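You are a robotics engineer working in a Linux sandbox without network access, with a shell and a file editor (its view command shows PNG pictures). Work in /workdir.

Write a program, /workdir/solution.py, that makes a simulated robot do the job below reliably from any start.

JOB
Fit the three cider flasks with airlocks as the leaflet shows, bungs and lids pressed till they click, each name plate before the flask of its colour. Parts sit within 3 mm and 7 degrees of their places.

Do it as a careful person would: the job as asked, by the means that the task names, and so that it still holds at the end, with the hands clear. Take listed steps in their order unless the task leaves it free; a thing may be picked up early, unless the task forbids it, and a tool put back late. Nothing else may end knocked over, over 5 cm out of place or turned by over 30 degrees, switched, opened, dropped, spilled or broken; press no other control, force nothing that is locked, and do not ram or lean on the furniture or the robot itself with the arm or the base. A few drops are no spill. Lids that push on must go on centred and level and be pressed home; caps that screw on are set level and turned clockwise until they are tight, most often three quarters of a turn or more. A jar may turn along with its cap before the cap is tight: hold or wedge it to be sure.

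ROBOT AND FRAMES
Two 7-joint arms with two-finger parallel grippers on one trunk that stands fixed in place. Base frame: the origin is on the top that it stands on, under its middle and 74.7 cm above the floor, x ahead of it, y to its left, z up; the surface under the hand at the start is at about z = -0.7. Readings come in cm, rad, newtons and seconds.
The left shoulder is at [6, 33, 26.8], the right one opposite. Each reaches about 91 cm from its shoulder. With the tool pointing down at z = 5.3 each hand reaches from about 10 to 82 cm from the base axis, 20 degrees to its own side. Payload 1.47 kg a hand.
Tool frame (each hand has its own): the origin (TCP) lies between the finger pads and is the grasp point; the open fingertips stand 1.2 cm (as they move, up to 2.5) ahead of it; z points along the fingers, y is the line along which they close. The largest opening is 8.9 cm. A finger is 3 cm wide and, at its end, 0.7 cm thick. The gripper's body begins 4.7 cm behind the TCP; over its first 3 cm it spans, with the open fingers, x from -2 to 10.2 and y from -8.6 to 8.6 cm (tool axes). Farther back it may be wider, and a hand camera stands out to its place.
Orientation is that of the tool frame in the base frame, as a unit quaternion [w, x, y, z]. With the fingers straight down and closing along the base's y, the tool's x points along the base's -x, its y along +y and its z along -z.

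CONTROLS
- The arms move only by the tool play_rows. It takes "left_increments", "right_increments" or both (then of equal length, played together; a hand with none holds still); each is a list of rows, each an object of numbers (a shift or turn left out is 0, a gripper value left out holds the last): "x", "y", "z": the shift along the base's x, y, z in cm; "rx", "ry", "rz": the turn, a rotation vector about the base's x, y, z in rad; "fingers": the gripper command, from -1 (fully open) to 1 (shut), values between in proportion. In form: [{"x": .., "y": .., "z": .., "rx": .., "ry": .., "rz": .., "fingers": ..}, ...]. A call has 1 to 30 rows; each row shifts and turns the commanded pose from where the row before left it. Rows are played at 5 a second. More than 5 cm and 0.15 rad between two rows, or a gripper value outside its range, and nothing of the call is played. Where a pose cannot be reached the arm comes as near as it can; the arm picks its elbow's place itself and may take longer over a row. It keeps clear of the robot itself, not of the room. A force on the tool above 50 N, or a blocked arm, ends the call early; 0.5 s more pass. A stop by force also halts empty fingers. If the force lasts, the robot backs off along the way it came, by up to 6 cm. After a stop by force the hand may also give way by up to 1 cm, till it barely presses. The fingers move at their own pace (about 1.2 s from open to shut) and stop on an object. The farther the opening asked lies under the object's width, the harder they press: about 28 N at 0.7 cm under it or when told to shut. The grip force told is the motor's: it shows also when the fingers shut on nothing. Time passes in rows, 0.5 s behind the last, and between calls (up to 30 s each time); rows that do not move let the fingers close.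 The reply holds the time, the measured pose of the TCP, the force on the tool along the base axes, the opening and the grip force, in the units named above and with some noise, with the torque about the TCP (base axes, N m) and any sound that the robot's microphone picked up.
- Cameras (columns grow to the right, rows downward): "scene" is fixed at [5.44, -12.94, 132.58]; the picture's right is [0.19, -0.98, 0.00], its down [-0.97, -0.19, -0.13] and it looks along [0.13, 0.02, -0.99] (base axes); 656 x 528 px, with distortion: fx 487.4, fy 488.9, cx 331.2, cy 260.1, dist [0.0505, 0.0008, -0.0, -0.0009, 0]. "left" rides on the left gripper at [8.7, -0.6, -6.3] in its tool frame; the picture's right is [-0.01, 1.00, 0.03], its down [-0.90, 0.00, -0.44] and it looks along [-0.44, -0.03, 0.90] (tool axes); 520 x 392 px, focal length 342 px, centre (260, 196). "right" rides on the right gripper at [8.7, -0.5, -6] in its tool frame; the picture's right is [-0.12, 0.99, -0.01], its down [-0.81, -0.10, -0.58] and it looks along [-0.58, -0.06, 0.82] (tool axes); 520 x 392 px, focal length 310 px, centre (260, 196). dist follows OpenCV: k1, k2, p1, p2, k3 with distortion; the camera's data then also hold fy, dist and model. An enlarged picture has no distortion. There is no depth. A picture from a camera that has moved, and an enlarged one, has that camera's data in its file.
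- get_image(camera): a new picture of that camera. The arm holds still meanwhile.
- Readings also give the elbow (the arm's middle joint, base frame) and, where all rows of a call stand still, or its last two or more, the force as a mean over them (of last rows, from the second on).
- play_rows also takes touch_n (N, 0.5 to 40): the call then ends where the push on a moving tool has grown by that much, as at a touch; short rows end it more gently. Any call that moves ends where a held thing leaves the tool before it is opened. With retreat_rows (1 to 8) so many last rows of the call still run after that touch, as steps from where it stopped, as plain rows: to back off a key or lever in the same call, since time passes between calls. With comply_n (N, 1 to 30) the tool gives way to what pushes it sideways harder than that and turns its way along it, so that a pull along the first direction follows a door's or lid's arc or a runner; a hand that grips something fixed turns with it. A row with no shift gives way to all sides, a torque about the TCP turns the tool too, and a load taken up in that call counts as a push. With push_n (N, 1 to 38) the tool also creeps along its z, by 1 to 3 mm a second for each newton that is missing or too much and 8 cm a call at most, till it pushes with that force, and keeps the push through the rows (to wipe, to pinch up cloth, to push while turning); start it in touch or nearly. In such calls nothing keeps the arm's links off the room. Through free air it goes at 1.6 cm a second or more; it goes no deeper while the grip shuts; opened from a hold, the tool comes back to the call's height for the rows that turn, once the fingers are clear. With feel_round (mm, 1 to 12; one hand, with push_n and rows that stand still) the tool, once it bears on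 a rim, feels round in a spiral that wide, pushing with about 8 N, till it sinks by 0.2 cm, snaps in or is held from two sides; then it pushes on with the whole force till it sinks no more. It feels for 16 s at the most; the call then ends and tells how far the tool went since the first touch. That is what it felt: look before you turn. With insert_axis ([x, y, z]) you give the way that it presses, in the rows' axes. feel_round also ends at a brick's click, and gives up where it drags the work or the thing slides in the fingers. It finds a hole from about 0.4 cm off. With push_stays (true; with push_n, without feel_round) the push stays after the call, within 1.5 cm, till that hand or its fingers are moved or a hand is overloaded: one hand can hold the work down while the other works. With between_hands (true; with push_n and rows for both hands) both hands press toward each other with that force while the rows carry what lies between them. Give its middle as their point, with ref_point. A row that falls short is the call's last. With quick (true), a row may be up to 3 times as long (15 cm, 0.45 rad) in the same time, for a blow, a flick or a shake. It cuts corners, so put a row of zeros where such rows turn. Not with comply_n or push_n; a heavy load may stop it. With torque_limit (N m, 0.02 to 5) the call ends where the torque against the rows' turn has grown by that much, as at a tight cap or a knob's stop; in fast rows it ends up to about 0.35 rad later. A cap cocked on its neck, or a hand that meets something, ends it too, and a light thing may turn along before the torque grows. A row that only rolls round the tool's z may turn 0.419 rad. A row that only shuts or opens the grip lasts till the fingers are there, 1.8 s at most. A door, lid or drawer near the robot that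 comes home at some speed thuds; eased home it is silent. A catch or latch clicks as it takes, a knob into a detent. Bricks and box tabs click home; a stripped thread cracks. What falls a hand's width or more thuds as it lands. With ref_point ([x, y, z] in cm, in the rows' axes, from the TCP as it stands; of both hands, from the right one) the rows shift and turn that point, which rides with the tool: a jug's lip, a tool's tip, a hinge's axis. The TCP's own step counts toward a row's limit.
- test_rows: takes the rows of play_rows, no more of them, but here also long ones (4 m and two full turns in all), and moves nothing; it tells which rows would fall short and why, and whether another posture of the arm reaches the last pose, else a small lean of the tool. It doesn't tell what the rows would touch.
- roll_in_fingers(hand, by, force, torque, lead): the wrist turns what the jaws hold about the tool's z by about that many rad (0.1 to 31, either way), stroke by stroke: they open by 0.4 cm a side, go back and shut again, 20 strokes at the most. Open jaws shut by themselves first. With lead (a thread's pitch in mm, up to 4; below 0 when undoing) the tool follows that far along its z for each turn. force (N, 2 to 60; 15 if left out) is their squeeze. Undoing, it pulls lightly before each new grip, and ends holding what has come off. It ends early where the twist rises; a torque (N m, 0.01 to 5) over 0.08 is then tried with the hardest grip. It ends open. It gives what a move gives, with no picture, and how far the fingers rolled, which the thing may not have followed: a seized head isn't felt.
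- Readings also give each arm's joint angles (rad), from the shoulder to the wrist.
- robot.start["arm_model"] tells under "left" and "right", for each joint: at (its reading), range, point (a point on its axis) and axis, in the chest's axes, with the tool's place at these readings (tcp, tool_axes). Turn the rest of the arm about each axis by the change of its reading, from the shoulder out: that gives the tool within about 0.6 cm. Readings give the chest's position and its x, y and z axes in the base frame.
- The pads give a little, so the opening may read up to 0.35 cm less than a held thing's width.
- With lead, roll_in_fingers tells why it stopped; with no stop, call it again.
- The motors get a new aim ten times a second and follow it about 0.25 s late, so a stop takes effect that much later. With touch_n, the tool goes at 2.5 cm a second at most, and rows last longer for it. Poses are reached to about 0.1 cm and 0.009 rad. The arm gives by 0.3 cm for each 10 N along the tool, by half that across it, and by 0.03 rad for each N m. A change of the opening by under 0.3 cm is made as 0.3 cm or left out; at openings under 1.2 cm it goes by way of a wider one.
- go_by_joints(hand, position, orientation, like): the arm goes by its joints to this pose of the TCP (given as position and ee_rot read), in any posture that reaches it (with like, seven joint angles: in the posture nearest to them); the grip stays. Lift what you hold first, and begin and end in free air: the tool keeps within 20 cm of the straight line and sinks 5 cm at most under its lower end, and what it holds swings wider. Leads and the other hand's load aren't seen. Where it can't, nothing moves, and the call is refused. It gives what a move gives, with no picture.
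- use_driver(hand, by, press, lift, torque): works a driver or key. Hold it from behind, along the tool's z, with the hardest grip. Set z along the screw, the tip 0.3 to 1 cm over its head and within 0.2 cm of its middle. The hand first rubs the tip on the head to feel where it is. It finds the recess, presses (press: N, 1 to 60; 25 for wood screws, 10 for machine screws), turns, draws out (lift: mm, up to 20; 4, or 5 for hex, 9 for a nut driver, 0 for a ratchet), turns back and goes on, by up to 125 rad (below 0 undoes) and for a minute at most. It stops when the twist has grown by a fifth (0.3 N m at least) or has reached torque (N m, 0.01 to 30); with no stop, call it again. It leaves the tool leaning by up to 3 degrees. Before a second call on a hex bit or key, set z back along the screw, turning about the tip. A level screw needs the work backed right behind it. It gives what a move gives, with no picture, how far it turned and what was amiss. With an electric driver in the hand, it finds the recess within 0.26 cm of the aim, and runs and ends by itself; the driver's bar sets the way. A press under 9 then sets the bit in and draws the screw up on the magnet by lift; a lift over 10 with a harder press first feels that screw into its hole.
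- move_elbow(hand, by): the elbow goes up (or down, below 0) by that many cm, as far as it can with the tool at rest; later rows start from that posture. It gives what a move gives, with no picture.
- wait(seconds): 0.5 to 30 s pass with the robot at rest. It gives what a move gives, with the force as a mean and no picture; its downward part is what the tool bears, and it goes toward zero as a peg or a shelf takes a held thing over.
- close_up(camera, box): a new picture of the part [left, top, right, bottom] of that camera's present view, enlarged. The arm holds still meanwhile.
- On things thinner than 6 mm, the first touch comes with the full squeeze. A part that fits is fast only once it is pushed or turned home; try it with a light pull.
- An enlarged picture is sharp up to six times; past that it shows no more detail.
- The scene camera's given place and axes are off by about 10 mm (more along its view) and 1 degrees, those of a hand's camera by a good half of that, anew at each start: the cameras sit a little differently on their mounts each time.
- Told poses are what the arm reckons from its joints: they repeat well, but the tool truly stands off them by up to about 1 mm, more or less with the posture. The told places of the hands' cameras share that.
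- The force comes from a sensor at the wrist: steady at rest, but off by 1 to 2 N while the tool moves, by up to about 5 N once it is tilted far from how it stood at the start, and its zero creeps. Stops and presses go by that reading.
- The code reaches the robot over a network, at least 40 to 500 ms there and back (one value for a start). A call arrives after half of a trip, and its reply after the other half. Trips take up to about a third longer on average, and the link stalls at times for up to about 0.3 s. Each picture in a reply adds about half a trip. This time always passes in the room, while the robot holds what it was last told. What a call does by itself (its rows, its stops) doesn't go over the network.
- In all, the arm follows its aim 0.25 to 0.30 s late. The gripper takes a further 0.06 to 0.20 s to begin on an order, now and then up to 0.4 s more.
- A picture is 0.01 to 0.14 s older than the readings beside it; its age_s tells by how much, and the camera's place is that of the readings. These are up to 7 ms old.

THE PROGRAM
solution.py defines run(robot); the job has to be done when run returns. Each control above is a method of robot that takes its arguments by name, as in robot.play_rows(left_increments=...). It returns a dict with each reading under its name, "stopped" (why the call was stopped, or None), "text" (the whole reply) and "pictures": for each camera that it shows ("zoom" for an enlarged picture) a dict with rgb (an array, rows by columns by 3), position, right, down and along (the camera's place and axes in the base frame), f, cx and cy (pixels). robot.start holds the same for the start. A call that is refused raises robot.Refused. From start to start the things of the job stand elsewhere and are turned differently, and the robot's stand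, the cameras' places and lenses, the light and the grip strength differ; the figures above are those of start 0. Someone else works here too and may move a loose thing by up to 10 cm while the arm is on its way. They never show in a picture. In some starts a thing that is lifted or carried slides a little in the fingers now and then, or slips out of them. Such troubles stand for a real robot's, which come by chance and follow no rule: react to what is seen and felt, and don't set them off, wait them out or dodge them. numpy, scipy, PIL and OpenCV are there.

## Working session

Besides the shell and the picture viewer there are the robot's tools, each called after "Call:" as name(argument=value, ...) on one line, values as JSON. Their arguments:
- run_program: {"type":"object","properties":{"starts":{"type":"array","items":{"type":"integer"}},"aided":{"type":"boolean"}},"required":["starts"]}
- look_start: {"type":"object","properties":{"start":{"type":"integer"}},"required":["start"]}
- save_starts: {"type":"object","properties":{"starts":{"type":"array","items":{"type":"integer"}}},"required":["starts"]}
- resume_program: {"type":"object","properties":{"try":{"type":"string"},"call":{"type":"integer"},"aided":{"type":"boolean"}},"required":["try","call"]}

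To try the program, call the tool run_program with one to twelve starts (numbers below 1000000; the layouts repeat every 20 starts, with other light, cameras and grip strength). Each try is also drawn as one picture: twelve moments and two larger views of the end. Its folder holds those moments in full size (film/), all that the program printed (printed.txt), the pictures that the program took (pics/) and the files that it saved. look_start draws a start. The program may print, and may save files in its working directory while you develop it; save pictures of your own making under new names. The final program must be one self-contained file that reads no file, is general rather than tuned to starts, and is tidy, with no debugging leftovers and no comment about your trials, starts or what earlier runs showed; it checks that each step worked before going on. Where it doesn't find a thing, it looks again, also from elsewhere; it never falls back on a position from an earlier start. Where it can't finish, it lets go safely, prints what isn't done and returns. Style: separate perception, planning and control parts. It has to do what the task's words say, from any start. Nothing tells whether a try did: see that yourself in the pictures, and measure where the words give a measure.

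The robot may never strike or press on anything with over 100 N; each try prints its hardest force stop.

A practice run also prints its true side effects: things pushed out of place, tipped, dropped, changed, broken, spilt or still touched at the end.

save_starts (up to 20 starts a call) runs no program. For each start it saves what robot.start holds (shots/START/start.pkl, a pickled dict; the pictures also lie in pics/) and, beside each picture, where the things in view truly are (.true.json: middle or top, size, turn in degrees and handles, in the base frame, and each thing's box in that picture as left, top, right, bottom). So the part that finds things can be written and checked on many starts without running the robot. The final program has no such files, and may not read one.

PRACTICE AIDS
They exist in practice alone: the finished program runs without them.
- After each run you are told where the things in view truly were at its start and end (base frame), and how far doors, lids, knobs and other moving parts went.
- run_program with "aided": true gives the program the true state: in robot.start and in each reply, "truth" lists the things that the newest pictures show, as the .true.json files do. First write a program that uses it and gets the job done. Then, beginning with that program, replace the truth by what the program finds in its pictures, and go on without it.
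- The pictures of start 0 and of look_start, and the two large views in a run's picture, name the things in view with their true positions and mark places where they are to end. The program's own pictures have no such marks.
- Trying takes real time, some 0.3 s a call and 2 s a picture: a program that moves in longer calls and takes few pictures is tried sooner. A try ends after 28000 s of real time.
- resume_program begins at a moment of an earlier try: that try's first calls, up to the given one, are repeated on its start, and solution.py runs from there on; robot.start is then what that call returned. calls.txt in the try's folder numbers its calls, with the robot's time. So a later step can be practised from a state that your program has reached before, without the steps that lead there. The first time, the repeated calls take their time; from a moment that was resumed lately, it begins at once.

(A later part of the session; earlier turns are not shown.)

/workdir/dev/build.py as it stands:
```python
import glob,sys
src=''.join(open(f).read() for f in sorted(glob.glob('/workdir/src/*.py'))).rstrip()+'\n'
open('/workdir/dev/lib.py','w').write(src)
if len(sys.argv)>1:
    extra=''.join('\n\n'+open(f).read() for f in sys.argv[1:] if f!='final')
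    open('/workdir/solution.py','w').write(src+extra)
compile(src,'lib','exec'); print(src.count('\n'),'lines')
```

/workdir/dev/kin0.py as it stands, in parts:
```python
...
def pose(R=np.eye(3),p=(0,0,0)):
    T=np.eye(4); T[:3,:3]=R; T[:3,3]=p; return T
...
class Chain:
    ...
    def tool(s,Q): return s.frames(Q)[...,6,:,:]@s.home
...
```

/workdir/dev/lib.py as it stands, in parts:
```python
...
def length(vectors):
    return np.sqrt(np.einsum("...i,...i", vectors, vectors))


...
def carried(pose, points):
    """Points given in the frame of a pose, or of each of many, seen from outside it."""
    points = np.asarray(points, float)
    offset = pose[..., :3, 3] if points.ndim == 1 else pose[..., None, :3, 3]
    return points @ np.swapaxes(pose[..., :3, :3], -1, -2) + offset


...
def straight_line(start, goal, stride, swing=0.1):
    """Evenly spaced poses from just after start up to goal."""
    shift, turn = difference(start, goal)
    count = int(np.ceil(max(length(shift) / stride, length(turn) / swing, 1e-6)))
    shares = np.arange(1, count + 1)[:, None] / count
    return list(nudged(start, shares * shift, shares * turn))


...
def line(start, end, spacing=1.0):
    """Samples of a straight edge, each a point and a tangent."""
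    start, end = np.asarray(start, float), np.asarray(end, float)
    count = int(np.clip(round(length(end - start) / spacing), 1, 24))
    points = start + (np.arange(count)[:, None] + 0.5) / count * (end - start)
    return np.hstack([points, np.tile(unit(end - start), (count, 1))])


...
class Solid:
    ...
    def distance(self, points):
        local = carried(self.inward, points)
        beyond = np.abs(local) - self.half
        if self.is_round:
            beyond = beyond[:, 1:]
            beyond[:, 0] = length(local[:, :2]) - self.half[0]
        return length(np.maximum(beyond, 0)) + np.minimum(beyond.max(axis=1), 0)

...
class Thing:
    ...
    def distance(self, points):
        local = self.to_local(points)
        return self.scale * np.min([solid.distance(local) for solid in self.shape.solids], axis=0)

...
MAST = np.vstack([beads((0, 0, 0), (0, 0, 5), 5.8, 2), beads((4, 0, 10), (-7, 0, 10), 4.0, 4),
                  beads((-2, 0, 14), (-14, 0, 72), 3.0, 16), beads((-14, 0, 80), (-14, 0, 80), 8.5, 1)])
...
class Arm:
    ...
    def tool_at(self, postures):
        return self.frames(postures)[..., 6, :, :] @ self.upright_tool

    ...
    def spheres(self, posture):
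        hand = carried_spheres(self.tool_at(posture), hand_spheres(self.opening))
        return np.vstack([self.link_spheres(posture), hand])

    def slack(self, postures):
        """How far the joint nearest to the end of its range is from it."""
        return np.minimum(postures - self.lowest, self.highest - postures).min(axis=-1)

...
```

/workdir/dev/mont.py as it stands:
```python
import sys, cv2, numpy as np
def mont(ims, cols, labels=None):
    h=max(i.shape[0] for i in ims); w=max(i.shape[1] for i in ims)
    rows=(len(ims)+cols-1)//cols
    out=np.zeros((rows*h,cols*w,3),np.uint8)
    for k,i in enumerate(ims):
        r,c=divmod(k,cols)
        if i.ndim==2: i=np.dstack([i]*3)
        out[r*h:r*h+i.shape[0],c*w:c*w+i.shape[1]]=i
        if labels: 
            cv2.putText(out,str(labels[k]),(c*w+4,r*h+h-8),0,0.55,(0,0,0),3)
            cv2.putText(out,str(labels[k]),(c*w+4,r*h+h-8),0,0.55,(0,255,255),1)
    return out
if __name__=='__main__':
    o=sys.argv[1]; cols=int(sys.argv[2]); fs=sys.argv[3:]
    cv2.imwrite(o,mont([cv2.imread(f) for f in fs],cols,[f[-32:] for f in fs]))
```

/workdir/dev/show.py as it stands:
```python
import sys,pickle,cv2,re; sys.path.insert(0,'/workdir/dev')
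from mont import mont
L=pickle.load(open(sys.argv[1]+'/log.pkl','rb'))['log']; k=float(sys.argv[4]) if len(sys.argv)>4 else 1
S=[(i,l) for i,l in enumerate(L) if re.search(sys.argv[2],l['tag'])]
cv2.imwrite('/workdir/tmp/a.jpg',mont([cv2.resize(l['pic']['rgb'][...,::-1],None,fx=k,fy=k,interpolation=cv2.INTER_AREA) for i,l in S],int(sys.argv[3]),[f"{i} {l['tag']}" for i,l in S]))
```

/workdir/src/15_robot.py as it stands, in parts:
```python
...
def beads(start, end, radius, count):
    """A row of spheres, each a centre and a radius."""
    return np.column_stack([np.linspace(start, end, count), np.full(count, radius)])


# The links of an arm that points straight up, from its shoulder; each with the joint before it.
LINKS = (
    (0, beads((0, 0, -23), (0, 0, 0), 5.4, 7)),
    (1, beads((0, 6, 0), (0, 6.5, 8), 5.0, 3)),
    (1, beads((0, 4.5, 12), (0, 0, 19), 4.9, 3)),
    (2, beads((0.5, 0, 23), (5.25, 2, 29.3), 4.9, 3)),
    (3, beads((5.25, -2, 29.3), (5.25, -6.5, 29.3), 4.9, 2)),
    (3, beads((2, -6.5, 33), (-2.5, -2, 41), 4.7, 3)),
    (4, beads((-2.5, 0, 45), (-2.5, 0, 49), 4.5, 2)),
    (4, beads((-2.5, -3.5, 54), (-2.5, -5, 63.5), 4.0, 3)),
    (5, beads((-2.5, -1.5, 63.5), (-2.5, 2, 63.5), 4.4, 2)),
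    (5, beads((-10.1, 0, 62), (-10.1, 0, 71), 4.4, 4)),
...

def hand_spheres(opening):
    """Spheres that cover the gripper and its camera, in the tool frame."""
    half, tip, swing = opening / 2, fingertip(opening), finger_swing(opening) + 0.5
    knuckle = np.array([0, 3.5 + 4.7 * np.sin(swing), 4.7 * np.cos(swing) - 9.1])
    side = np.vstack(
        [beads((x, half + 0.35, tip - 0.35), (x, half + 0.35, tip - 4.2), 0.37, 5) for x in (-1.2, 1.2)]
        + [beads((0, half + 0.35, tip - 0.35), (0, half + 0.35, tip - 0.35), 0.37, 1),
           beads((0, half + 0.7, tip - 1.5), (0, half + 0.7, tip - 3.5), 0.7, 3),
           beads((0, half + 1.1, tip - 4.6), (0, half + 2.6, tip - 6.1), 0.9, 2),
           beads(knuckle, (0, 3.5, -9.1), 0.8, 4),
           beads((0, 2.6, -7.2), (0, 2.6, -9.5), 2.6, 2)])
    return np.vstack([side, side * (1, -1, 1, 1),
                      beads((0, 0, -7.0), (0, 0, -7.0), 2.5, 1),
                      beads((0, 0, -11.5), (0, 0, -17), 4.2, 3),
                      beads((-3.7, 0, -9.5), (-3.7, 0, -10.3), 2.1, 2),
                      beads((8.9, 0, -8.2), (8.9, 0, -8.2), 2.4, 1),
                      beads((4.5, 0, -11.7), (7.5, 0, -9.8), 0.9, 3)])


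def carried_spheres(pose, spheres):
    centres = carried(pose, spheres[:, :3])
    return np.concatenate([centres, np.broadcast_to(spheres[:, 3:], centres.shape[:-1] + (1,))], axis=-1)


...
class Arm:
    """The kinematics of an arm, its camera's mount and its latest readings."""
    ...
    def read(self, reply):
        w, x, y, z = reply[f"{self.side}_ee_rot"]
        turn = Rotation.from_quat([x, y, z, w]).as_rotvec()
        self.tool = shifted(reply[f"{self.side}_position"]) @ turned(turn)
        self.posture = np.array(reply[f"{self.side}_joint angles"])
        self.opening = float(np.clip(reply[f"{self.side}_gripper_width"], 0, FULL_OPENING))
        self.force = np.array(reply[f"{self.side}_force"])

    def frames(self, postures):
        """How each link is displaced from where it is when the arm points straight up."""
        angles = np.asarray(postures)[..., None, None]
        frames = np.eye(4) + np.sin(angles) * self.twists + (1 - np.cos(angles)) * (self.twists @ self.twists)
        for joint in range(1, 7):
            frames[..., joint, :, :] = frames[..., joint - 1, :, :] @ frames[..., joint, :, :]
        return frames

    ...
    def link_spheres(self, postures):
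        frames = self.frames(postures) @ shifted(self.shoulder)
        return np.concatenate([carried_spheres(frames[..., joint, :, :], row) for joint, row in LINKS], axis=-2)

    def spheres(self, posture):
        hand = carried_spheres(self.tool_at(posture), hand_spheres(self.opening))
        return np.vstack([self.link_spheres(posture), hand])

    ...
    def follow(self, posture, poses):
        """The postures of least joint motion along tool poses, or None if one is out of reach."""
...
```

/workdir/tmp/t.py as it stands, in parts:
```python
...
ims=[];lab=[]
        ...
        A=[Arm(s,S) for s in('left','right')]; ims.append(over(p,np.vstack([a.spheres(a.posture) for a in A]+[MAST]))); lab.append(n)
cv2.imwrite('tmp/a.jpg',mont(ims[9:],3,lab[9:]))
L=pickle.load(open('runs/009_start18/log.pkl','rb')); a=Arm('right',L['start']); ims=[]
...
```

View /workdir/tmp/a.jpg

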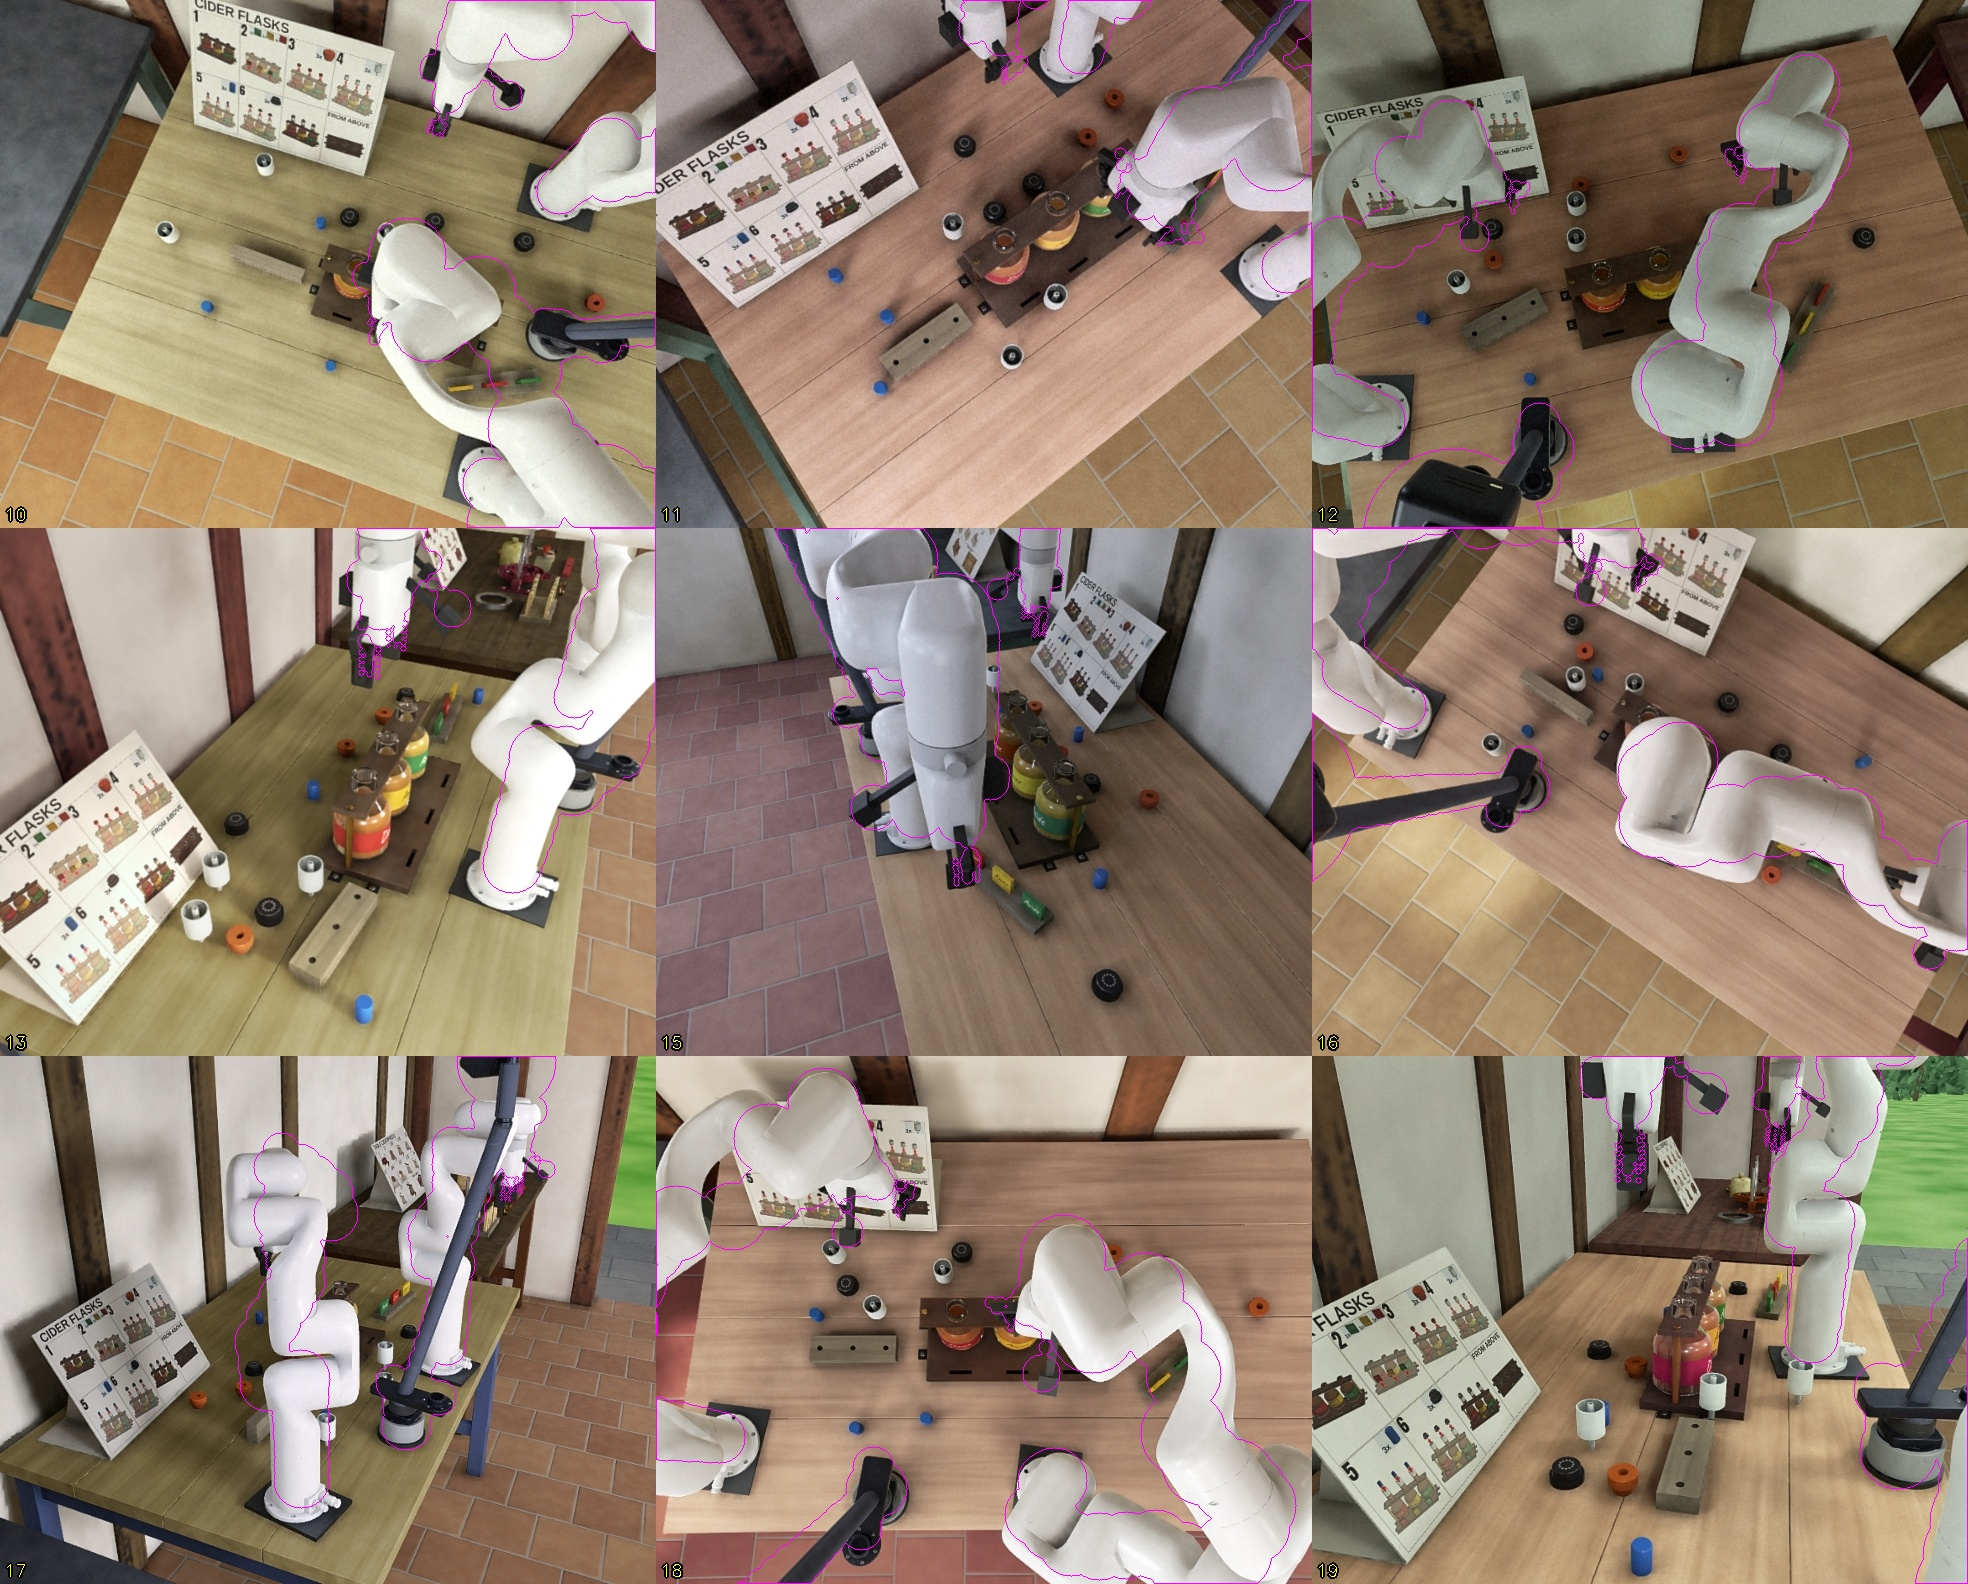

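```bash
cd /workdir; python - <<'E'
s=open('src/15_robot.py').read()
s=s.replace("""    (1, beads((0, 6, 0), (0, 6.5, 8), 5.0, 3)),
    (1, beads((0, 4.5, 12), (0, 0, 19), 4.9, 3)),
    (2, beads((0.5, 0, 23), (5.25, 2, 29.3), 4.9, 3)),
    (3, beads((5.25, -2, 29.3), (5.25, -6.5, 29.3), 4.9, 2)),
    (3, beads((2, -6.5, 33), (-2.5, -2, 41), 4.7, 3)),""","""    (1, beads((0, -6.5, 0), (0, -7.5, 9), 5.0, 3)),
    (1, beads((0, -4.5, 12), (0, 0, 18), 5.0, 3)),
    (2, beads((0.5, 0, 23), (5.25, -2, 29.3), 4.9, 3)),
    (3, beads((5.25, 2, 29.3), (5.25, 6.5, 29.3), 4.9, 2)),
    (3, beads((2, 6.5, 33), (-2.5, 2, 41), 4.7, 3)),""")
s=s.replace("""    return np.vstack([side, side""","""    lens = carried(mount, (0, 0, -2.3))
    return np.vstack([side, side""").replace("beads((8.9, 0, -8.2), (8.9, 0, -8.2), 2.4, 1)","beads(lens, lens, 2.5, 1)").replace("def hand_spheres(opening)","def hand_spheres(opening, mount)").replace("hand_spheres(self.opening)","hand_spheres(self.opening, self.mount)")
open('src/15_robot.py','w').write(s)
s=open('tmp/t.py').read()
s=s.replace("mont(ims[9:],3,lab[9:])","mont([cv2.resize(i,None,fx=.75,fy=.75,interpolation=3) for i,l in zip(ims,lab) if l in(1,4,6,12,17,18)],3)")
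open('tmp/t.py','w').write(s)
E
python dev/build.py; python tmp/t.py >/dev/null
cat > tmp/t2.py <<'E'
import sys,pickle,time; sys.path.insert(0,'/workdir/dev')
from lib import *
for n in range(20):
    S=pickle.load(open(f'shots/{n}/start.pkl','rb'))
    print(n,*[f"{a.tool[:3,3].round(0)} {(a.posture*a.senses).round(1)} low {a.link_spheres(a.posture)[13:,2].min():.0f}" for a in (Arm(s,S) for s in('left','right'))])
E
python tmp/t2.py
```

```text
482 lines
0 [46. 47. 40.] [ 0.9 -0.2 -0.5  1.7 -0.1  1.6 -2.7] low 50 [46. -3. 37.] [ 0.4  0.1  0.3  1.5 -0.   1.5 -2.5] low 50
1 [35. 36. 36.] [ 0.9 -0.7 -0.5  2.2 -0.3  1.6 -2.6] low 44 [38.  8. 31.] [ 0.8  0.1  0.1  1.6 -0.   1.4 -2.2] low 49
2 [39. -5. 30.] [-0.8  0.1 -0.1  1.7  0.   1.3  2.3] low 48 [  8. -73.  35.] [-1.5 -0.3 -0.   2.  -0.   1.4  1.6] low 49
3 [39. -2. 37.] [-0.6  0.  -0.2  1.6  0.   1.5  2.3] low 50 [ 28. -28.  43.] [ 1.1 -0.9 -0.4  2.  -0.3  1.9 -2.4] low 42
4 [36. 15. 33.] [-0.9 -0.5  0.2  2.2  0.1  1.4  2.5] low 48 [ 34. -19.  38.] [ 1.1 -0.6 -0.4  2.1 -0.2  1.6 -2.4] low 46
5 [32.  4. 41.] [-0.6 -0.3 -0.2  1.8 -0.1  1.6  2.4] low 49 [ 37. -34.  39.] [ 1.3 -0.9 -0.7  2.  -0.6  1.9 -2.5] low 41
6 [39.  2. 42.] [-0.6 -0.  -0.1  1.5 -0.   1.6  2.4] low 50 [ 25. -68.  42.] [-1.  -0.2 -0.   1.7 -0.   1.6  2.1] low 49
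7 [37. 14. 38.] [-1.2 -0.4  0.5  2.   0.2  1.6  2.4] low 48 [ 36. -15.  40.] [ 1.1 -0.5 -0.4  1.9 -0.2  1.6 -2.4] low 48
8 [38. 26. 35.] [-0.9 -0.6  0.5  2.2  0.3  1.5  2.7] low 46 [39. -5. 42.] [ 0.6 -0.1  0.1  1.6  0.   1.7 -2.4] low 50
9 [39. 25. 35.] [-0.9 -0.6  0.5  2.1  0.2  1.5  2.7] low 47 [32. -3. 38.] [ 0.8 -0.3  0.1  1.9  0.   1.5 -2.3] low 49
10 [38. 10. 35.] [-0.8 -0.3  0.2  2.   0.1  1.4  2.5] low 49 [ 38. -26.  35.] [ 0.2 -0.5  0.   2.1  0.   1.5 -2.9] low 47
11 [38. 10. 40.] [-0.8 -0.3  0.2  1.8  0.   1.6  2.5] low 49 [ 37. -27.  36.] [ 0.3 -0.5 -0.1  2.2 -0.   1.5 -2.9] low 47
12 [38.  7. 36.] [-0.7 -0.2 -0.   1.9 -0.   1.5  2.5] low 49 [ 41. -41.  41.] [-0.9 -0.4  0.5  1.9  0.2  1.7  2.7] low 48
13 [30. 41. 42.] [ 0.9 -0.7 -0.3  2.  -0.2  1.8 -2.5] low 44 [46.  1. 34.] [ 0.5  0.2  0.2  1.5 -0.   1.5 -2.4] low 49
14 [39.  7. 42.] [-0.6 -0.2 -0.1  1.7 -0.   1.6  2.5] low 50 [ 32. -22.  40.] [ 1.2 -0.7 -0.5  2.1 -0.3  1.7 -2.4] low 44
15 [39. -5. 32.] [-0.8  0.1 -0.1  1.7  0.   1.4  2.3] low 49 [ 10. -73.  37.] [-1.4 -0.3 -0.   1.9 -0.   1.5  1.7] low 49
16 [38. -8. 37.] [-0.8  0.2 -0.1  1.4  0.   1.6  2.2] low 49 [  7. -73.  38.] [-1.5 -0.2 -0.   1.9 -0.   1.5  1.6] low 49
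17 [39. -6. 30.] [-0.8  0.1 -0.1  1.7  0.   1.3  2.3] low 47 [  7. -73.  35.] [-1.5 -0.3 -0.   2.  -0.   1.4  1.6] low 49
18 [46.  3. 36.] [-0.5  0.1 -0.2  1.5  0.   1.5  2.5] low 50 [ 28. -28.  43.] [ 1.1 -0.9 -0.4  2.1 -0.3  1.9 -2.4] low 41
19 [39.  0. 41.] [-0.7 -0.  -0.1  1.5 -0.   1.6  2.4] low 50 [ 10. -73.  36.] [-1.5 -0.3  0.   1.9  0.   1.5  1.7] low 49
```

View /workdir/tmp/a.jpg

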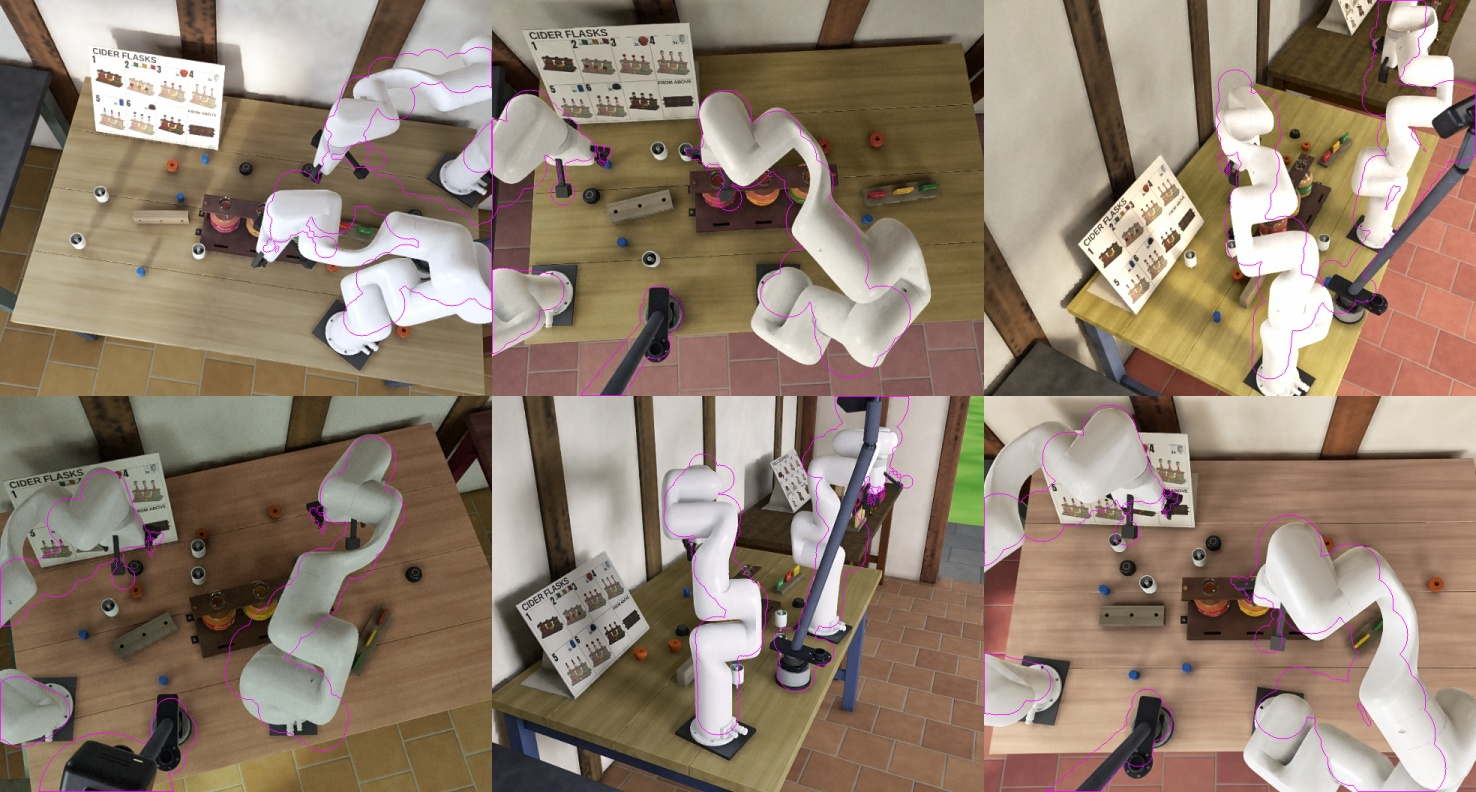

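```bash
cd /workdir; python - <<'E'
s=open('src/15_robot.py').read()
s=s.replace("""    (1, beads((0, -6.5, 0), (0, -7.5, 9), 5.0, 3)),
    (1, beads((0, -4.5, 12), (0, 0, 18), 5.0, 3)),
    (2, beads((0.5, 0, 23), (5.25, -2, 29.3), 4.9, 3)),
    (3, beads((5.25, 2, 29.3), (5.25, 6.5, 29.3), 4.9, 2)),
    (3, beads((2, 6.5, 33), (-2.5, 2, 41), 4.7, 3)),""","""    (1, beads((0, 6.5, 0), (0, 7.5, 9), 5.0, 3)),
    (1, beads((0, 4.5, 12), (0, 0, 18), 5.0, 3)),
    (2, beads((0.5, 0, 23), (5.25, 1, 29.3), 4.9, 3)),
    (3, beads((5.25, -3, 29.3), (5.25, -7, 29.3), 4.9, 2)),
    (3, beads((1, -7, 32), (-2.5, -2, 41), 4.9, 3)),""")
s=s.replace("(4, beads((-2.5, -3.5, 54), (-2.5, -5, 63.5), 4.0, 3))","(4, beads((-2.5, -4, 54), (-2.5, -6, 63.5), 4.0, 3))").replace("beads((-2.5, -1.5, 63.5), (-2.5, 2, 63.5), 4.4, 2)","beads((-2.5, -2, 63.5), (-2.5, 1, 63.5), 4.4, 2)")
s=s.replace("# The links of an arm that points straight up, from its shoulder; each with the joint before it.","# The links of the right arm, pointing straight up, from its shoulder; each with the joint before it.\n# The left arm is its mirror image.")
s=s.replace("""        return np.concatenate([carried_spheres(frames[..., joint, :, :], row) for joint, row in LINKS], axis=-2)""","""        mirror = (1, self.senses[0], 1, 1)
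        return np.concatenate([carried_spheres(frames[..., joint, :, :], row * mirror) for joint, row in LINKS], -2)""")
open('src/15_robot.py','w').write(s)
E
python dev/build.py; python tmp/t.py >/dev/null
cat > tmp/t2.py <<'E'
import sys,pickle,time; sys.path.insert(0,'/workdir/dev')
from lib import *
L=pickle.load(open('runs/009_start18/log.pkl','rb')); a=Arm('right',L['start']); b=Arm('right',L['start']); G=L['log']
for i in (16,17,21,22,26,27):
    a.read(G[i]['state']); b.read(G[i+1]['state']); Q=a.follow(a.posture,straight_line(a.tool,b.tool,2)); print(a.posture,b.posture,(Q[-1]-b.posture).round(3))
E
python tmp/t2.py; sed -n 1,12p runs/009_start18/calls.txt | cut -c1-250
```

```text
484 lines
[ 0.103  0.274  0.075  0.878 -0.021  1.995 -0.522] [ 0.211  0.271 -0.084  0.878  0.028  1.993  1.016] [ 0.002 -0.    -0.003  0.001 -0.001 -0.002  0.   ]
[ 0.211  0.271 -0.084  0.878  0.028  1.993  1.016] [ 0.073  0.546 -0.051  0.421  0.234  2.279  1.045] [ 0.01  -0.028 -0.019  0.054  0.004 -0.024 -0.01 ]
[ 0.14   0.267  0.023  0.888 -0.009  1.986 -0.524] [ 0.243  0.281 -0.131  0.866  0.038  2.     1.005] [ 0.005  0.003 -0.009 -0.007  0.005  0.005 -0.002]
[ 0.243  0.281 -0.131  0.866  0.038  2.     1.005] [ 0.093  0.538 -0.105  0.442  0.262  2.272  1.033] [ 0.008 -0.025 -0.011  0.043 -0.001 -0.019 -0.007]
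[ 0.127  0.276  0.047  0.871 -0.017  1.998 -0.525] [ 0.23   0.278 -0.112  0.871  0.033  1.998  1.014] [ 0.004 -0.001 -0.006  0.001  0.003  0.    -0.001]
[ 0.23   0.278 -0.112  0.871  0.033  1.998  1.014] [ 0.086  0.513 -0.087  0.487  0.255  2.251  1.03 ] [ 0.003  0.    -0.01  -0.     0.005  0.002 -0.002]
1 1.8 s play_rows
2 5.7 s go_by_joints
3 11.9 s go_by_joints
4 12.3 s get_image
5 16.4 s go_by_joints
6 16.8 s get_image
7 18.7 s go_by_joints
8 19.1 s get_image
9 21.2 s go_by_joints
10 21.6 s get_image
11 24.3 s go_by_joints
12 24.7 s get_image
```

View /workdir/tmp/a.jpg

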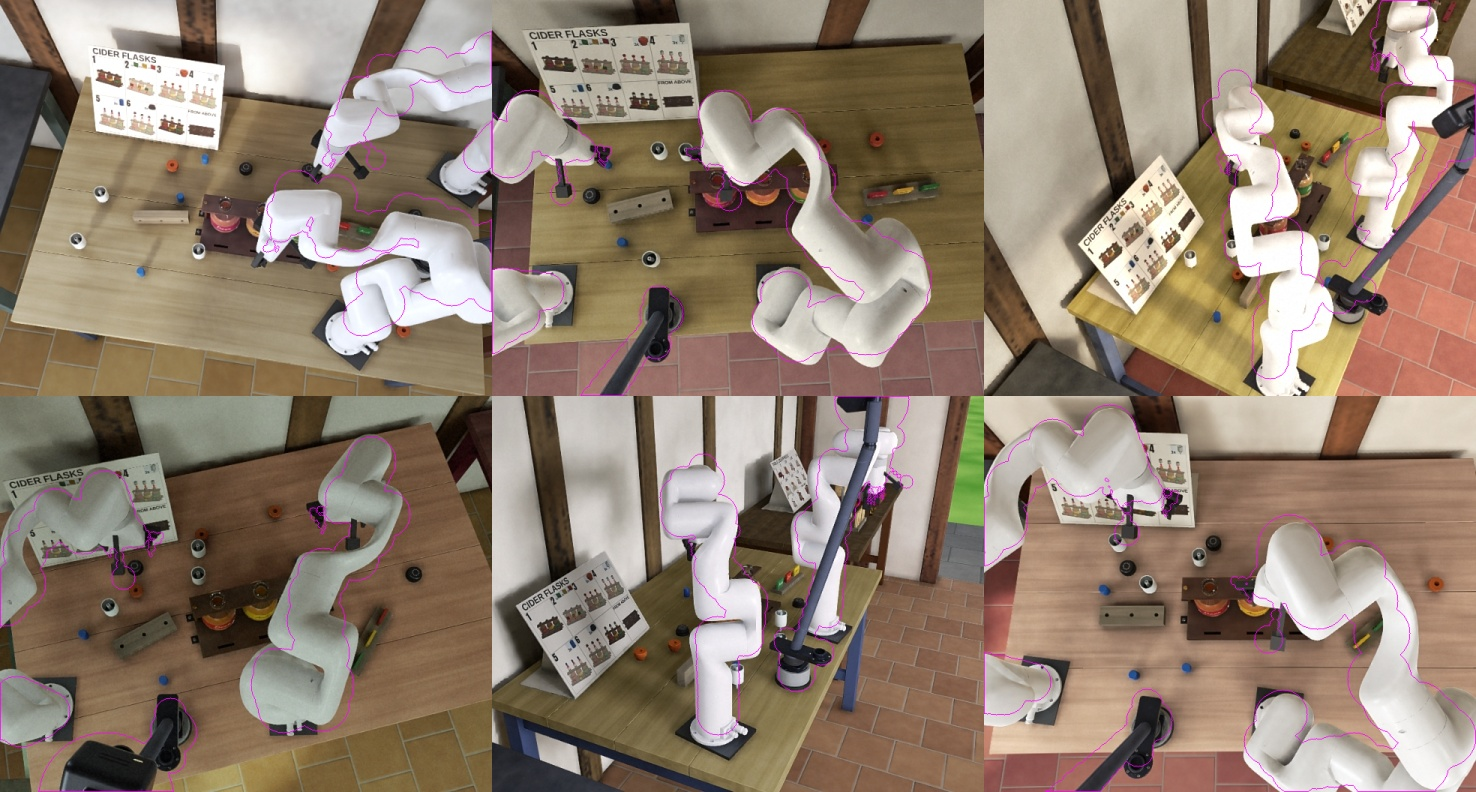

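```bash
cd /workdir
cat > src/20_perception.py <<'E'
# ======================================================================================
# Perception
# ======================================================================================


@dataclass
class World:
    """What is known of the table and the things on it."""

    table: float = -0.5
    rack: Thing = None
    furniture: dict = field(default_factory=dict)
    loose: list = field(default_factory=list)
    fitted: dict = field(default_factory=dict)

    def things(self, but=()):
        known = [self.rack, *self.furniture.values(), *self.loose, *self.fitted.values()]
        return [thing for thing in known if thing and thing not in but]


E
cat > src/30_planning.py <<'E'
# ======================================================================================
# Planning: free space and the ways through it
# ======================================================================================

CRUISE_LEVEL = 31.0  # over the table; nothing on it is taller, and all long moves stay above it
HAND_MARGIN = 0.25
LINK_MARGIN = 1.5
SELF_MARGIN = 1.5
FAR = 5.0  # clearances are not told apart beyond this


def gaps(spheres, others):
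    """The least distance between two sets of spheres, for each of many pairs of sets."""
    here, there = spheres[..., :3], others[..., :3]
    squares = (length(here) ** 2)[..., None] + (length(there) ** 2)[..., None, :]
    apart = np.sqrt(np.maximum(squares - 2 * here @ np.swapaxes(there, -1, -2), 0))
    return (apart - spheres[..., 3:] - others[..., None, :, 3]).min(axis=(-1, -2))


def lookout(arm, heading, pitch):
    """A high, compact posture, turned inward by heading, its camera tipped outward by pitch."""
    shoulder, elbow = -0.45, 1.55
    wrist = np.pi - shoulder - elbow - np.radians(pitch) + np.arcsin(arm.mount[0, 2])
    return np.array([np.radians(heading), shoulder, 0, elbow, 0, wrist, 0]) * arm.senses


class Space:
    """The room that one arm has, with its fingers at an opening and perhaps a load."""

    def __init__(self, world, arm, other_arm, opening, load=np.empty((0, 4)), ignore=()):
        self.arm, self.table, self.things = arm, world.table, world.things(but=ignore)
        self.hand, self.load = hand_spheres(opening, arm.mount), load
        self.robot = np.vstack([MAST, other_arm])

    def from_things(self, spheres):
        centres, radii = spheres[..., :3].reshape(-1, 3), spheres[..., 3].ravel()
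        clear = np.full(len(centres), FAR)
        for thing in self.things:
            near = np.flatnonzero(length(centres - thing.middle) < thing.radius + radii + FAR)
            if len(near):
                clear[near] = np.minimum(clear[near], thing.distance(centres[near]) - radii[near])
        return clear.reshape(spheres.shape[:-1]).min(axis=-1, initial=FAR)

    def height(self, spheres):
        return (spheres[..., 2] - spheres[..., 3]).min(axis=-1) - self.table

    def hand_room(self, tools):
        """The clearance that the hand has to spare at each tool pose."""
        hand = carried_spheres(tools, self.hand)
        return np.minimum(self.from_things(hand) - HAND_MARGIN, FAR * self.height(hand))

    def laden_hand(self, tools):
        return carried_spheres(tools, np.vstack([self.hand, self.load]))

    def arm_room(self, postures):
        """The clearance that the links have to spare, and the whole arm from the robot itself."""
        links, hand = self.arm.link_spheres(postures), self.laden_hand(self.arm.tool_at(postures))
        joints = np.concatenate([[joint] * len(row) for joint, row in LINKS])
        moving = links[:, joints > 0]
        own = np.min([gaps(hand, links[:, joints < 5]), gaps(links[:, joints > 3], links[:, joints < 2]),
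                      gaps(hand, self.robot), gaps(moving, self.robot)], axis=0)
        return np.minimum(own - SELF_MARGIN, np.minimum(self.from_things(moving), self.height(moving)) - LINK_MARGIN)

    def cruise_room(self, postures):
        """As arm_room, for a hand and forearm that also have to stay above the cruise level."""
        forearm = self.arm.link_spheres(postures)[:, -11:]
        outer = np.concatenate([self.laden_hand(self.arm.tool_at(postures)), forearm], axis=1)
        return np.min([self.arm_room(postures) - 1.0, self.from_things(outer) - LINK_MARGIN,
                       self.height(outer) - CRUISE_LEVEL], axis=0)

    def route(self, start, goal):
        """Postures from start to goal with free joint motions between them, or None."""
        needed = min(0.0, self.cruise_room(np.array([start, goal])).min() - 0.2)
        chance = np.random.default_rng(0)
        middle, tucked = (start + goal) / 2, lookout(self.arm, 0, -15)
        tucked[[0, 6]] = middle[[0, 6]]
        detours = [tucked + spread * chance.normal(size=7) for spread in np.linspace(0, 0.6, 40)]
        for vias in [[], [(middle + tucked) / 2]] + [[via] for via in detours if self.arm.slack(via) > 0.3]:
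            legs = list(itertools.pairwise([start, *vias, goal]))
            sweeps = [np.linspace(a, b, 2 + int(np.abs(b - a).max() / 0.08)) for a, b in legs]
            if all(self.cruise_room(sweep).min() >= needed for sweep in sweeps):
                return [stop for a, b in legs for stop in self.stops(a, b)]
        return None

    def stops(self, start, goal):
        """Cuts a joint motion into pieces in which the tool stays near the straight line."""
        shares = np.linspace(0, 1, 9)
        for count in range(1, 8):
            stops = np.linspace(start, goal, count + 1)
            track = self.arm.tool_at(np.linspace(stops[:-1], stops[1:], len(shares)))[..., :3, 3]
            chord = track[0] + shares[:, None, None] * (track[-1] - track[0])
            sag = np.minimum(track[0], track[-1])[:, 2] - track[..., 2]
            if length(track - chord).max() < 14 and sag.max() < 3:
                break
        return list(stops[1:])


E
cat > dev/rec.py <<'E'
import pickle, time, numpy as np, cv2
def watchdog(sec):
    import signal, faulthandler
    def h(*a): raise KeyboardInterrupt('watchdog')
    try: signal.signal(signal.SIGALRM,h); signal.alarm(int(sec))
    except ValueError: pass
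    faulthandler.dump_traceback_later(sec+60,exit=True,file=open('watchdog.txt','w'))
class Rec:
    """records every call and reply"""
    def __init__(s,r): s.r=r; s.start=r.start; s.Refused=r.Refused; s.calls=[]; s.last=r.start; s.log=[]; s.wall=0; s.t0=time.time()
    def __getattr__(s,n):
        def f(**k):
            t=time.time()
            try: r=getattr(s.r,n)(**k)
            except s.Refused as e:
                print('  # refused',n,e); s.calls.append((n,k,str(e))); raise
            finally: s.wall+=time.time()-t
            s.calls.append((n,k,r))
            if 'left_position' in r: s.last=r
            if n=='go_by_joints':
                q=np.array(r[k['hand']+'_joint angles'])
                if abs(q-k['like']).max()>0.12 or r['stopped']: print('  # joints off',len(s.calls),k['hand'],np.round(k['like'],2),q.round(2),r['stopped'])
            for p in (r.get('pictures') or {}).values():
                s.log.append(dict(cam=k['camera'],tag=f'c{len(s.calls)}',pic=p,state={a:b for a,b in s.last.items() if a not in('pictures','text')},truth=r.get('truth')))
            return r
        return f
    def save(s):
        print(f'  # calls {len(s.calls)} pics {len(s.log)} sim {s.last["t"]:.0f} robot wall {s.wall:.0f} own {time.time()-s.t0-s.wall:.0f}')
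        pickle.dump(dict(start=s.start,log=s.log,calls=s.calls),open('log.pkl','wb'))
E
cat > dev/x_survey.py <<'E'
def run(robot):
    import sys; sys.path.insert(0,'/workdir/dev')
    from rec import Rec, watchdog
    watchdog(400); robot=Rec(robot); arms=[Arm(s,robot.start) for s in('left','right')]; world=World()
    def go(a,q):
        o=arms[1-arms.index(a)]; R=Space(world,a,o.spheres(o.posture),a.opening).route(a.posture,q)
        if R is None: print('no route',a.side,q); return False
        for s in R:
            T=a.tool_at(s); x,y,z,w=Rotation.from_matrix(T[:3,:3]).as_quat()
            try: r=robot.go_by_joints(hand=a.side,position=T[:3,3].tolist(),orientation=[w,x,y,z],like=s.tolist())
            except robot.Refused: return False
            a.read(r)
        return True
    def look(a,h,p):
        if go(a,lookout(a,h,p)): robot.get_image(camera=a.side)
    try:
        import os; lay=int(os.getcwd().split('start')[-1])%20 if 'start' in os.getcwd() else 0
        for a in sorted(arms,key=lambda a:-a.tool[2,3]): look(a,15,-12)
        for a in arms:
            for h,p in((75,-12),(45,12),(0,12)): look(a,h,p)
            if not(a.side=='right' and lay in(1,10,11)):
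                for h,p in((-45,12),(-50,-12))+(((-105,-12),) if a.side=='right' else ()): look(a,h,p)
    finally: robot.save()
E
python dev/build.py dev/x_survey.py; cat > tmp/t2.py <<'E'
import sys,pickle,time,os; sys.path.insert(0,'/workdir'); os.chdir('/workdir/tmp')
import solution, numpy as np
class Mock:
    class Refused(Exception): pass
    def __init__(s,S): s.start=S; s.S={k:v for k,v in S.items() if k!='pictures'}
    def go_by_joints(s,hand,position,orientation,like):
        s.S={**s.S,hand+'_joint angles':np.array(like),hand+'_position':position,hand+'_ee_rot':orientation}; return s.S
    def __getattr__(s,n): return lambda **k:s.S
for n in range(0,20): solution.run(Mock(pickle.load(open(f'../shots/{n}/start.pkl','rb'))))
E
timeout 300 python tmp/t2.py | sort | uniq -c
```

```text
601 lines
      3   # calls 27 pics 0 sim 0 robot wall 0 own 0
     13   # calls 28 pics 0 sim 0 robot wall 0 own 0
      4   # calls 29 pics 0 sim 0 robot wall 0 own 0
```

Call:
run_program(starts=[41,42,54], aided=true)

```text
start 41: the program ran to its end; ended at 32 s after 22 calls; force stops 1, the hardest at 80 N; side effects: none; picture: runs/010_start41/film.png
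truly, at the start (base frame, cm): airlock cup middle [55.6, 42.5, 2.8], turned -101.0 degrees; airlock bell middle [72.9, 31.9, 0.9], turned 159.0 degrees; red name plate middle [26.1, 6.6, 1.9], turned -155.0 degrees; airlock cup middle [92.1, 47.8, 2.8], turned 39.0 degrees; airlock bell middle [65.8, 58.3, 0.9], turned 160.0 degrees; yellow name plate middle [13.1, 0.5, 1.9], turned -155.0 degrees; airlock cup middle [86.5, 63.5, 2.8], turned -115.0 degrees; airlock bell middle [75.7, 16.0, 0.9], turned 0.0 degrees; green name plate middle [19.6, 3.5, 1.9], turned 25.0 degrees; rubber bung middle [21.0, 18.9, 0.6], turned -36.0 degrees; airlock lid middle [63.1, 9.6, 0.4], turned 86.0 degrees; airlock lid middle [9.9, -12.1, 0.4], turned -27.0 degrees; rubber bung middle [82.5, 25.0, 0.6], turned -158.0 degrees; airlock lid middle [46.4, -3.4, 0.4], turned 74.0 degrees; slotted block middle [19.6, 3.5, 0.0], turned -155.0 degrees; airlock rest middle [72.8, 41.0, 1.8], turned -141.0 degrees
truly, at the end (base frame, cm): airlock cup middle [55.6, 42.5, 2.8], turned -101.0 degrees; airlock bell middle [72.9, 31.9, 0.9], turned 159.0 degrees; red name plate middle [26.1, 6.6, 1.9], turned -155.0 degrees; airlock cup middle [92.1, 47.8, 2.8], turned 39.0 degrees; airlock bell middle [65.8, 58.3, 0.9], turned 160.0 degrees; yellow name plate middle [13.1, 0.5, 1.9], turned -155.0 degrees; airlock cup middle [86.5, 63.5, 2.8], turned -115.0 degrees; airlock bell middle [75.7, 16.0, 0.9], turned 0.0 degrees; green name plate middle [19.6, 3.5, 1.9], turned 25.0 degrees; rubber bung middle [21.0, 18.9, 0.6], turned -36.0 degrees; airlock lid middle [63.1, 9.6, 0.4], turned 86.0 degrees; rubber bung middle [-6.4, 22.0, 0.6], turned 130.0 degrees; airlock lid middle [9.9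, -12.1, 0.4], turned -27.0 degrees; rubber bung middle [82.5, 25.0, 0.6], turned -158.0 degrees; airlock lid middle [46.4, -3.4, 0.4], turned 74.0 degrees
  # joints off 21 right [ 0.   -0.45  0.    1.55  0.    1.34  0.  ] [ 0.13 -0.45 -0.    1.54  0.01  1.34  0.  ] stopped (right hand): the force on the tool passed its limit at 80 N (the readings are from after the stop); the commanded pose is now the measured one
  # calls 22 pics 10 sim 31 robot wall 51 own 0

start 42: the program ran to its end; ended at 34 s after 29 calls; force stops 0; side effects: none; picture: runs/010_start42/film.png
truly, at the start (base frame, cm): airlock cup middle [34.3, 22.4, 3.4], turned -179.0 degrees; airlock bell middle [21.8, -58.5, 1.3], turned 177.0 degrees; red name plate middle [37.6, -53.7, 2.4], turned 69.0 degrees; airlock cup middle [33.4, 4.7, 1.5], turned 88.0 degrees; airlock bell middle [12.3, 16.4, 1.3], turned 148.0 degrees; yellow name plate middle [34.8, -60.8, 2.4], turned -111.0 degrees; airlock cup middle [19.7, -6.1, 1.5], turned 109.0 degrees; green name plate middle [32.1, -68.0, 2.4], turned -111.0 degrees; rubber bung middle [43.3, -8.6, 1.0], turned 88.0 degrees; airlock lid middle [46.1, -31.3, 0.7], turned 120.0 degrees; rubber bung middle [9.8, -73.8, 1.0], turned -36.0 degrees; airlock lid middle [28.9, -76.4, 0.7], turned 178.0 degrees; rubber bung middle [0.7, 10.0, 1.0], turned 127.0 degrees; airlock lid middle [44.9, -77.3, 0.7], turned -91.0 degrees; airlock rest middle [21.1, 6.0, 0.9], turned -88.0 degrees; leaflet middle [57.8, 10.0, 13.2], turned -82.0 degrees
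truly, at the end (base frame, cm): airlock cup middle [34.3, 22.4, 3.4], turned -179.0 degrees; airlock bell middle [21.8, -58.5, 1.3], turned 177.0 degrees; red name plate middle [37.6, -53.7, 2.4], turned 69.0 degrees; airlock cup middle [33.4, 4.7, 1.5], turned 88.0 degrees; airlock bell middle [12.3, 16.4, 1.3], turned 148.0 degrees; yellow name plate middle [34.8, -60.8, 2.4], turned -111.0 degrees; airlock cup middle [19.7, -6.1, 1.5], turned 109.0 degrees; airlock bell middle [13.2, -1.7, 1.3], turned 71.0 degrees; green name plate middle [32.1, -68.0, 2.4], turned -111.0 degrees; rubber bung middle [43.3, -8.6, 1.0], turned 88.0 degrees; airlock lid middle [46.1, -31.3, 0.7], turned 120.0 degrees; rubber bung middle [9.8, -73.8, 1.0], turned -36.0 degrees; airlock lid middle [28.9, -76.4, 0.7], turned 178.0 degrees; rubber bung middle [0.7, 10.0, 1.0], turned 127.0 degrees; airlock lid middle [44.9, -77.3, 0.7], turned -91.0 degrees
  # calls 29 pics 13 sim 34 robot wall 62 own 0

start 54: the program ran to its end; ended at 31 s after 28 calls; force stops 0; side effects: none; picture: runs/010_start54/film.png
truly, at the start (base frame, cm): 
truly, at the end (base frame, cm): airlock cup middle [45.5, 8.3, 3.4], turned -72.0 degrees; airlock bell middle [39.4, 3.2, 1.3], turned 136.0 degrees; red name plate middle [45.9, -54.1, 2.4], turned -80.0 degrees; airlock cup middle [44.4, 27.1, 3.4], turned -73.0 degrees; airlock bell middle [52.8, -35.3, 1.3], turned -32.0 degrees; yellow name plate middle [48.5, -69.6, 2.4], turned -80.0 degrees; airlock cup middle [19.1, 17.0, 3.4], turned -45.0 degrees; airlock bell middle [50.1, -22.5, 1.3], turned 47.0 degrees; green name plate middle [47.2, -61.8, 2.4], turned 100.0 degrees; rubber bung middle [32.3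, -62.4, 1.0], turned -3.0 degrees; airlock lid middle [41.4, 17.3, 0.7], turned -56.0 degrees; rubber bung middle [65.4, -40.3, 1.0], turned 8.0 degrees; airlock lid middle [47.6, -0.9, 0.7], turned -128.0 degrees; rubber bung middle [10.8, -15.3, 1.0], turned -176.0 degrees; airlock lid middle [54.2, -46.4, 0.7], turned 169.0 degrees
  # calls 28 pics 13 sim 31 robot wall 54 own 0
```

```bash
cd /workdir; python dev/show.py runs/010_start41 . 4 0.8; ls runs/010_start41/film; python - <<'E'
import cv2,glob
a=cv2.imread('tmp/a.jpg'); f=sorted(glob.glob('runs/010_start41/film/*'))
h,w=a.shape[0]//3,a.shape[1]//4
a[2*h:,2*w:3*w]=cv2.resize(cv2.imread(f[-1]),(w,h)); a[2*h:,3*w:]=cv2.resize(cv2.imread('runs/010_start41/pics/000_right.png'),(w,h)); cv2.imwrite('tmp/a.jpg',a)
E
```

```text
00_0s.png
01_8s.png
02_8s.png
03_13s.png
04_13s.png
05_18s.png
06_18s.png
07_23s.png
08_23s.png
09_29s.png
10_29s.png
11_32s.png
```

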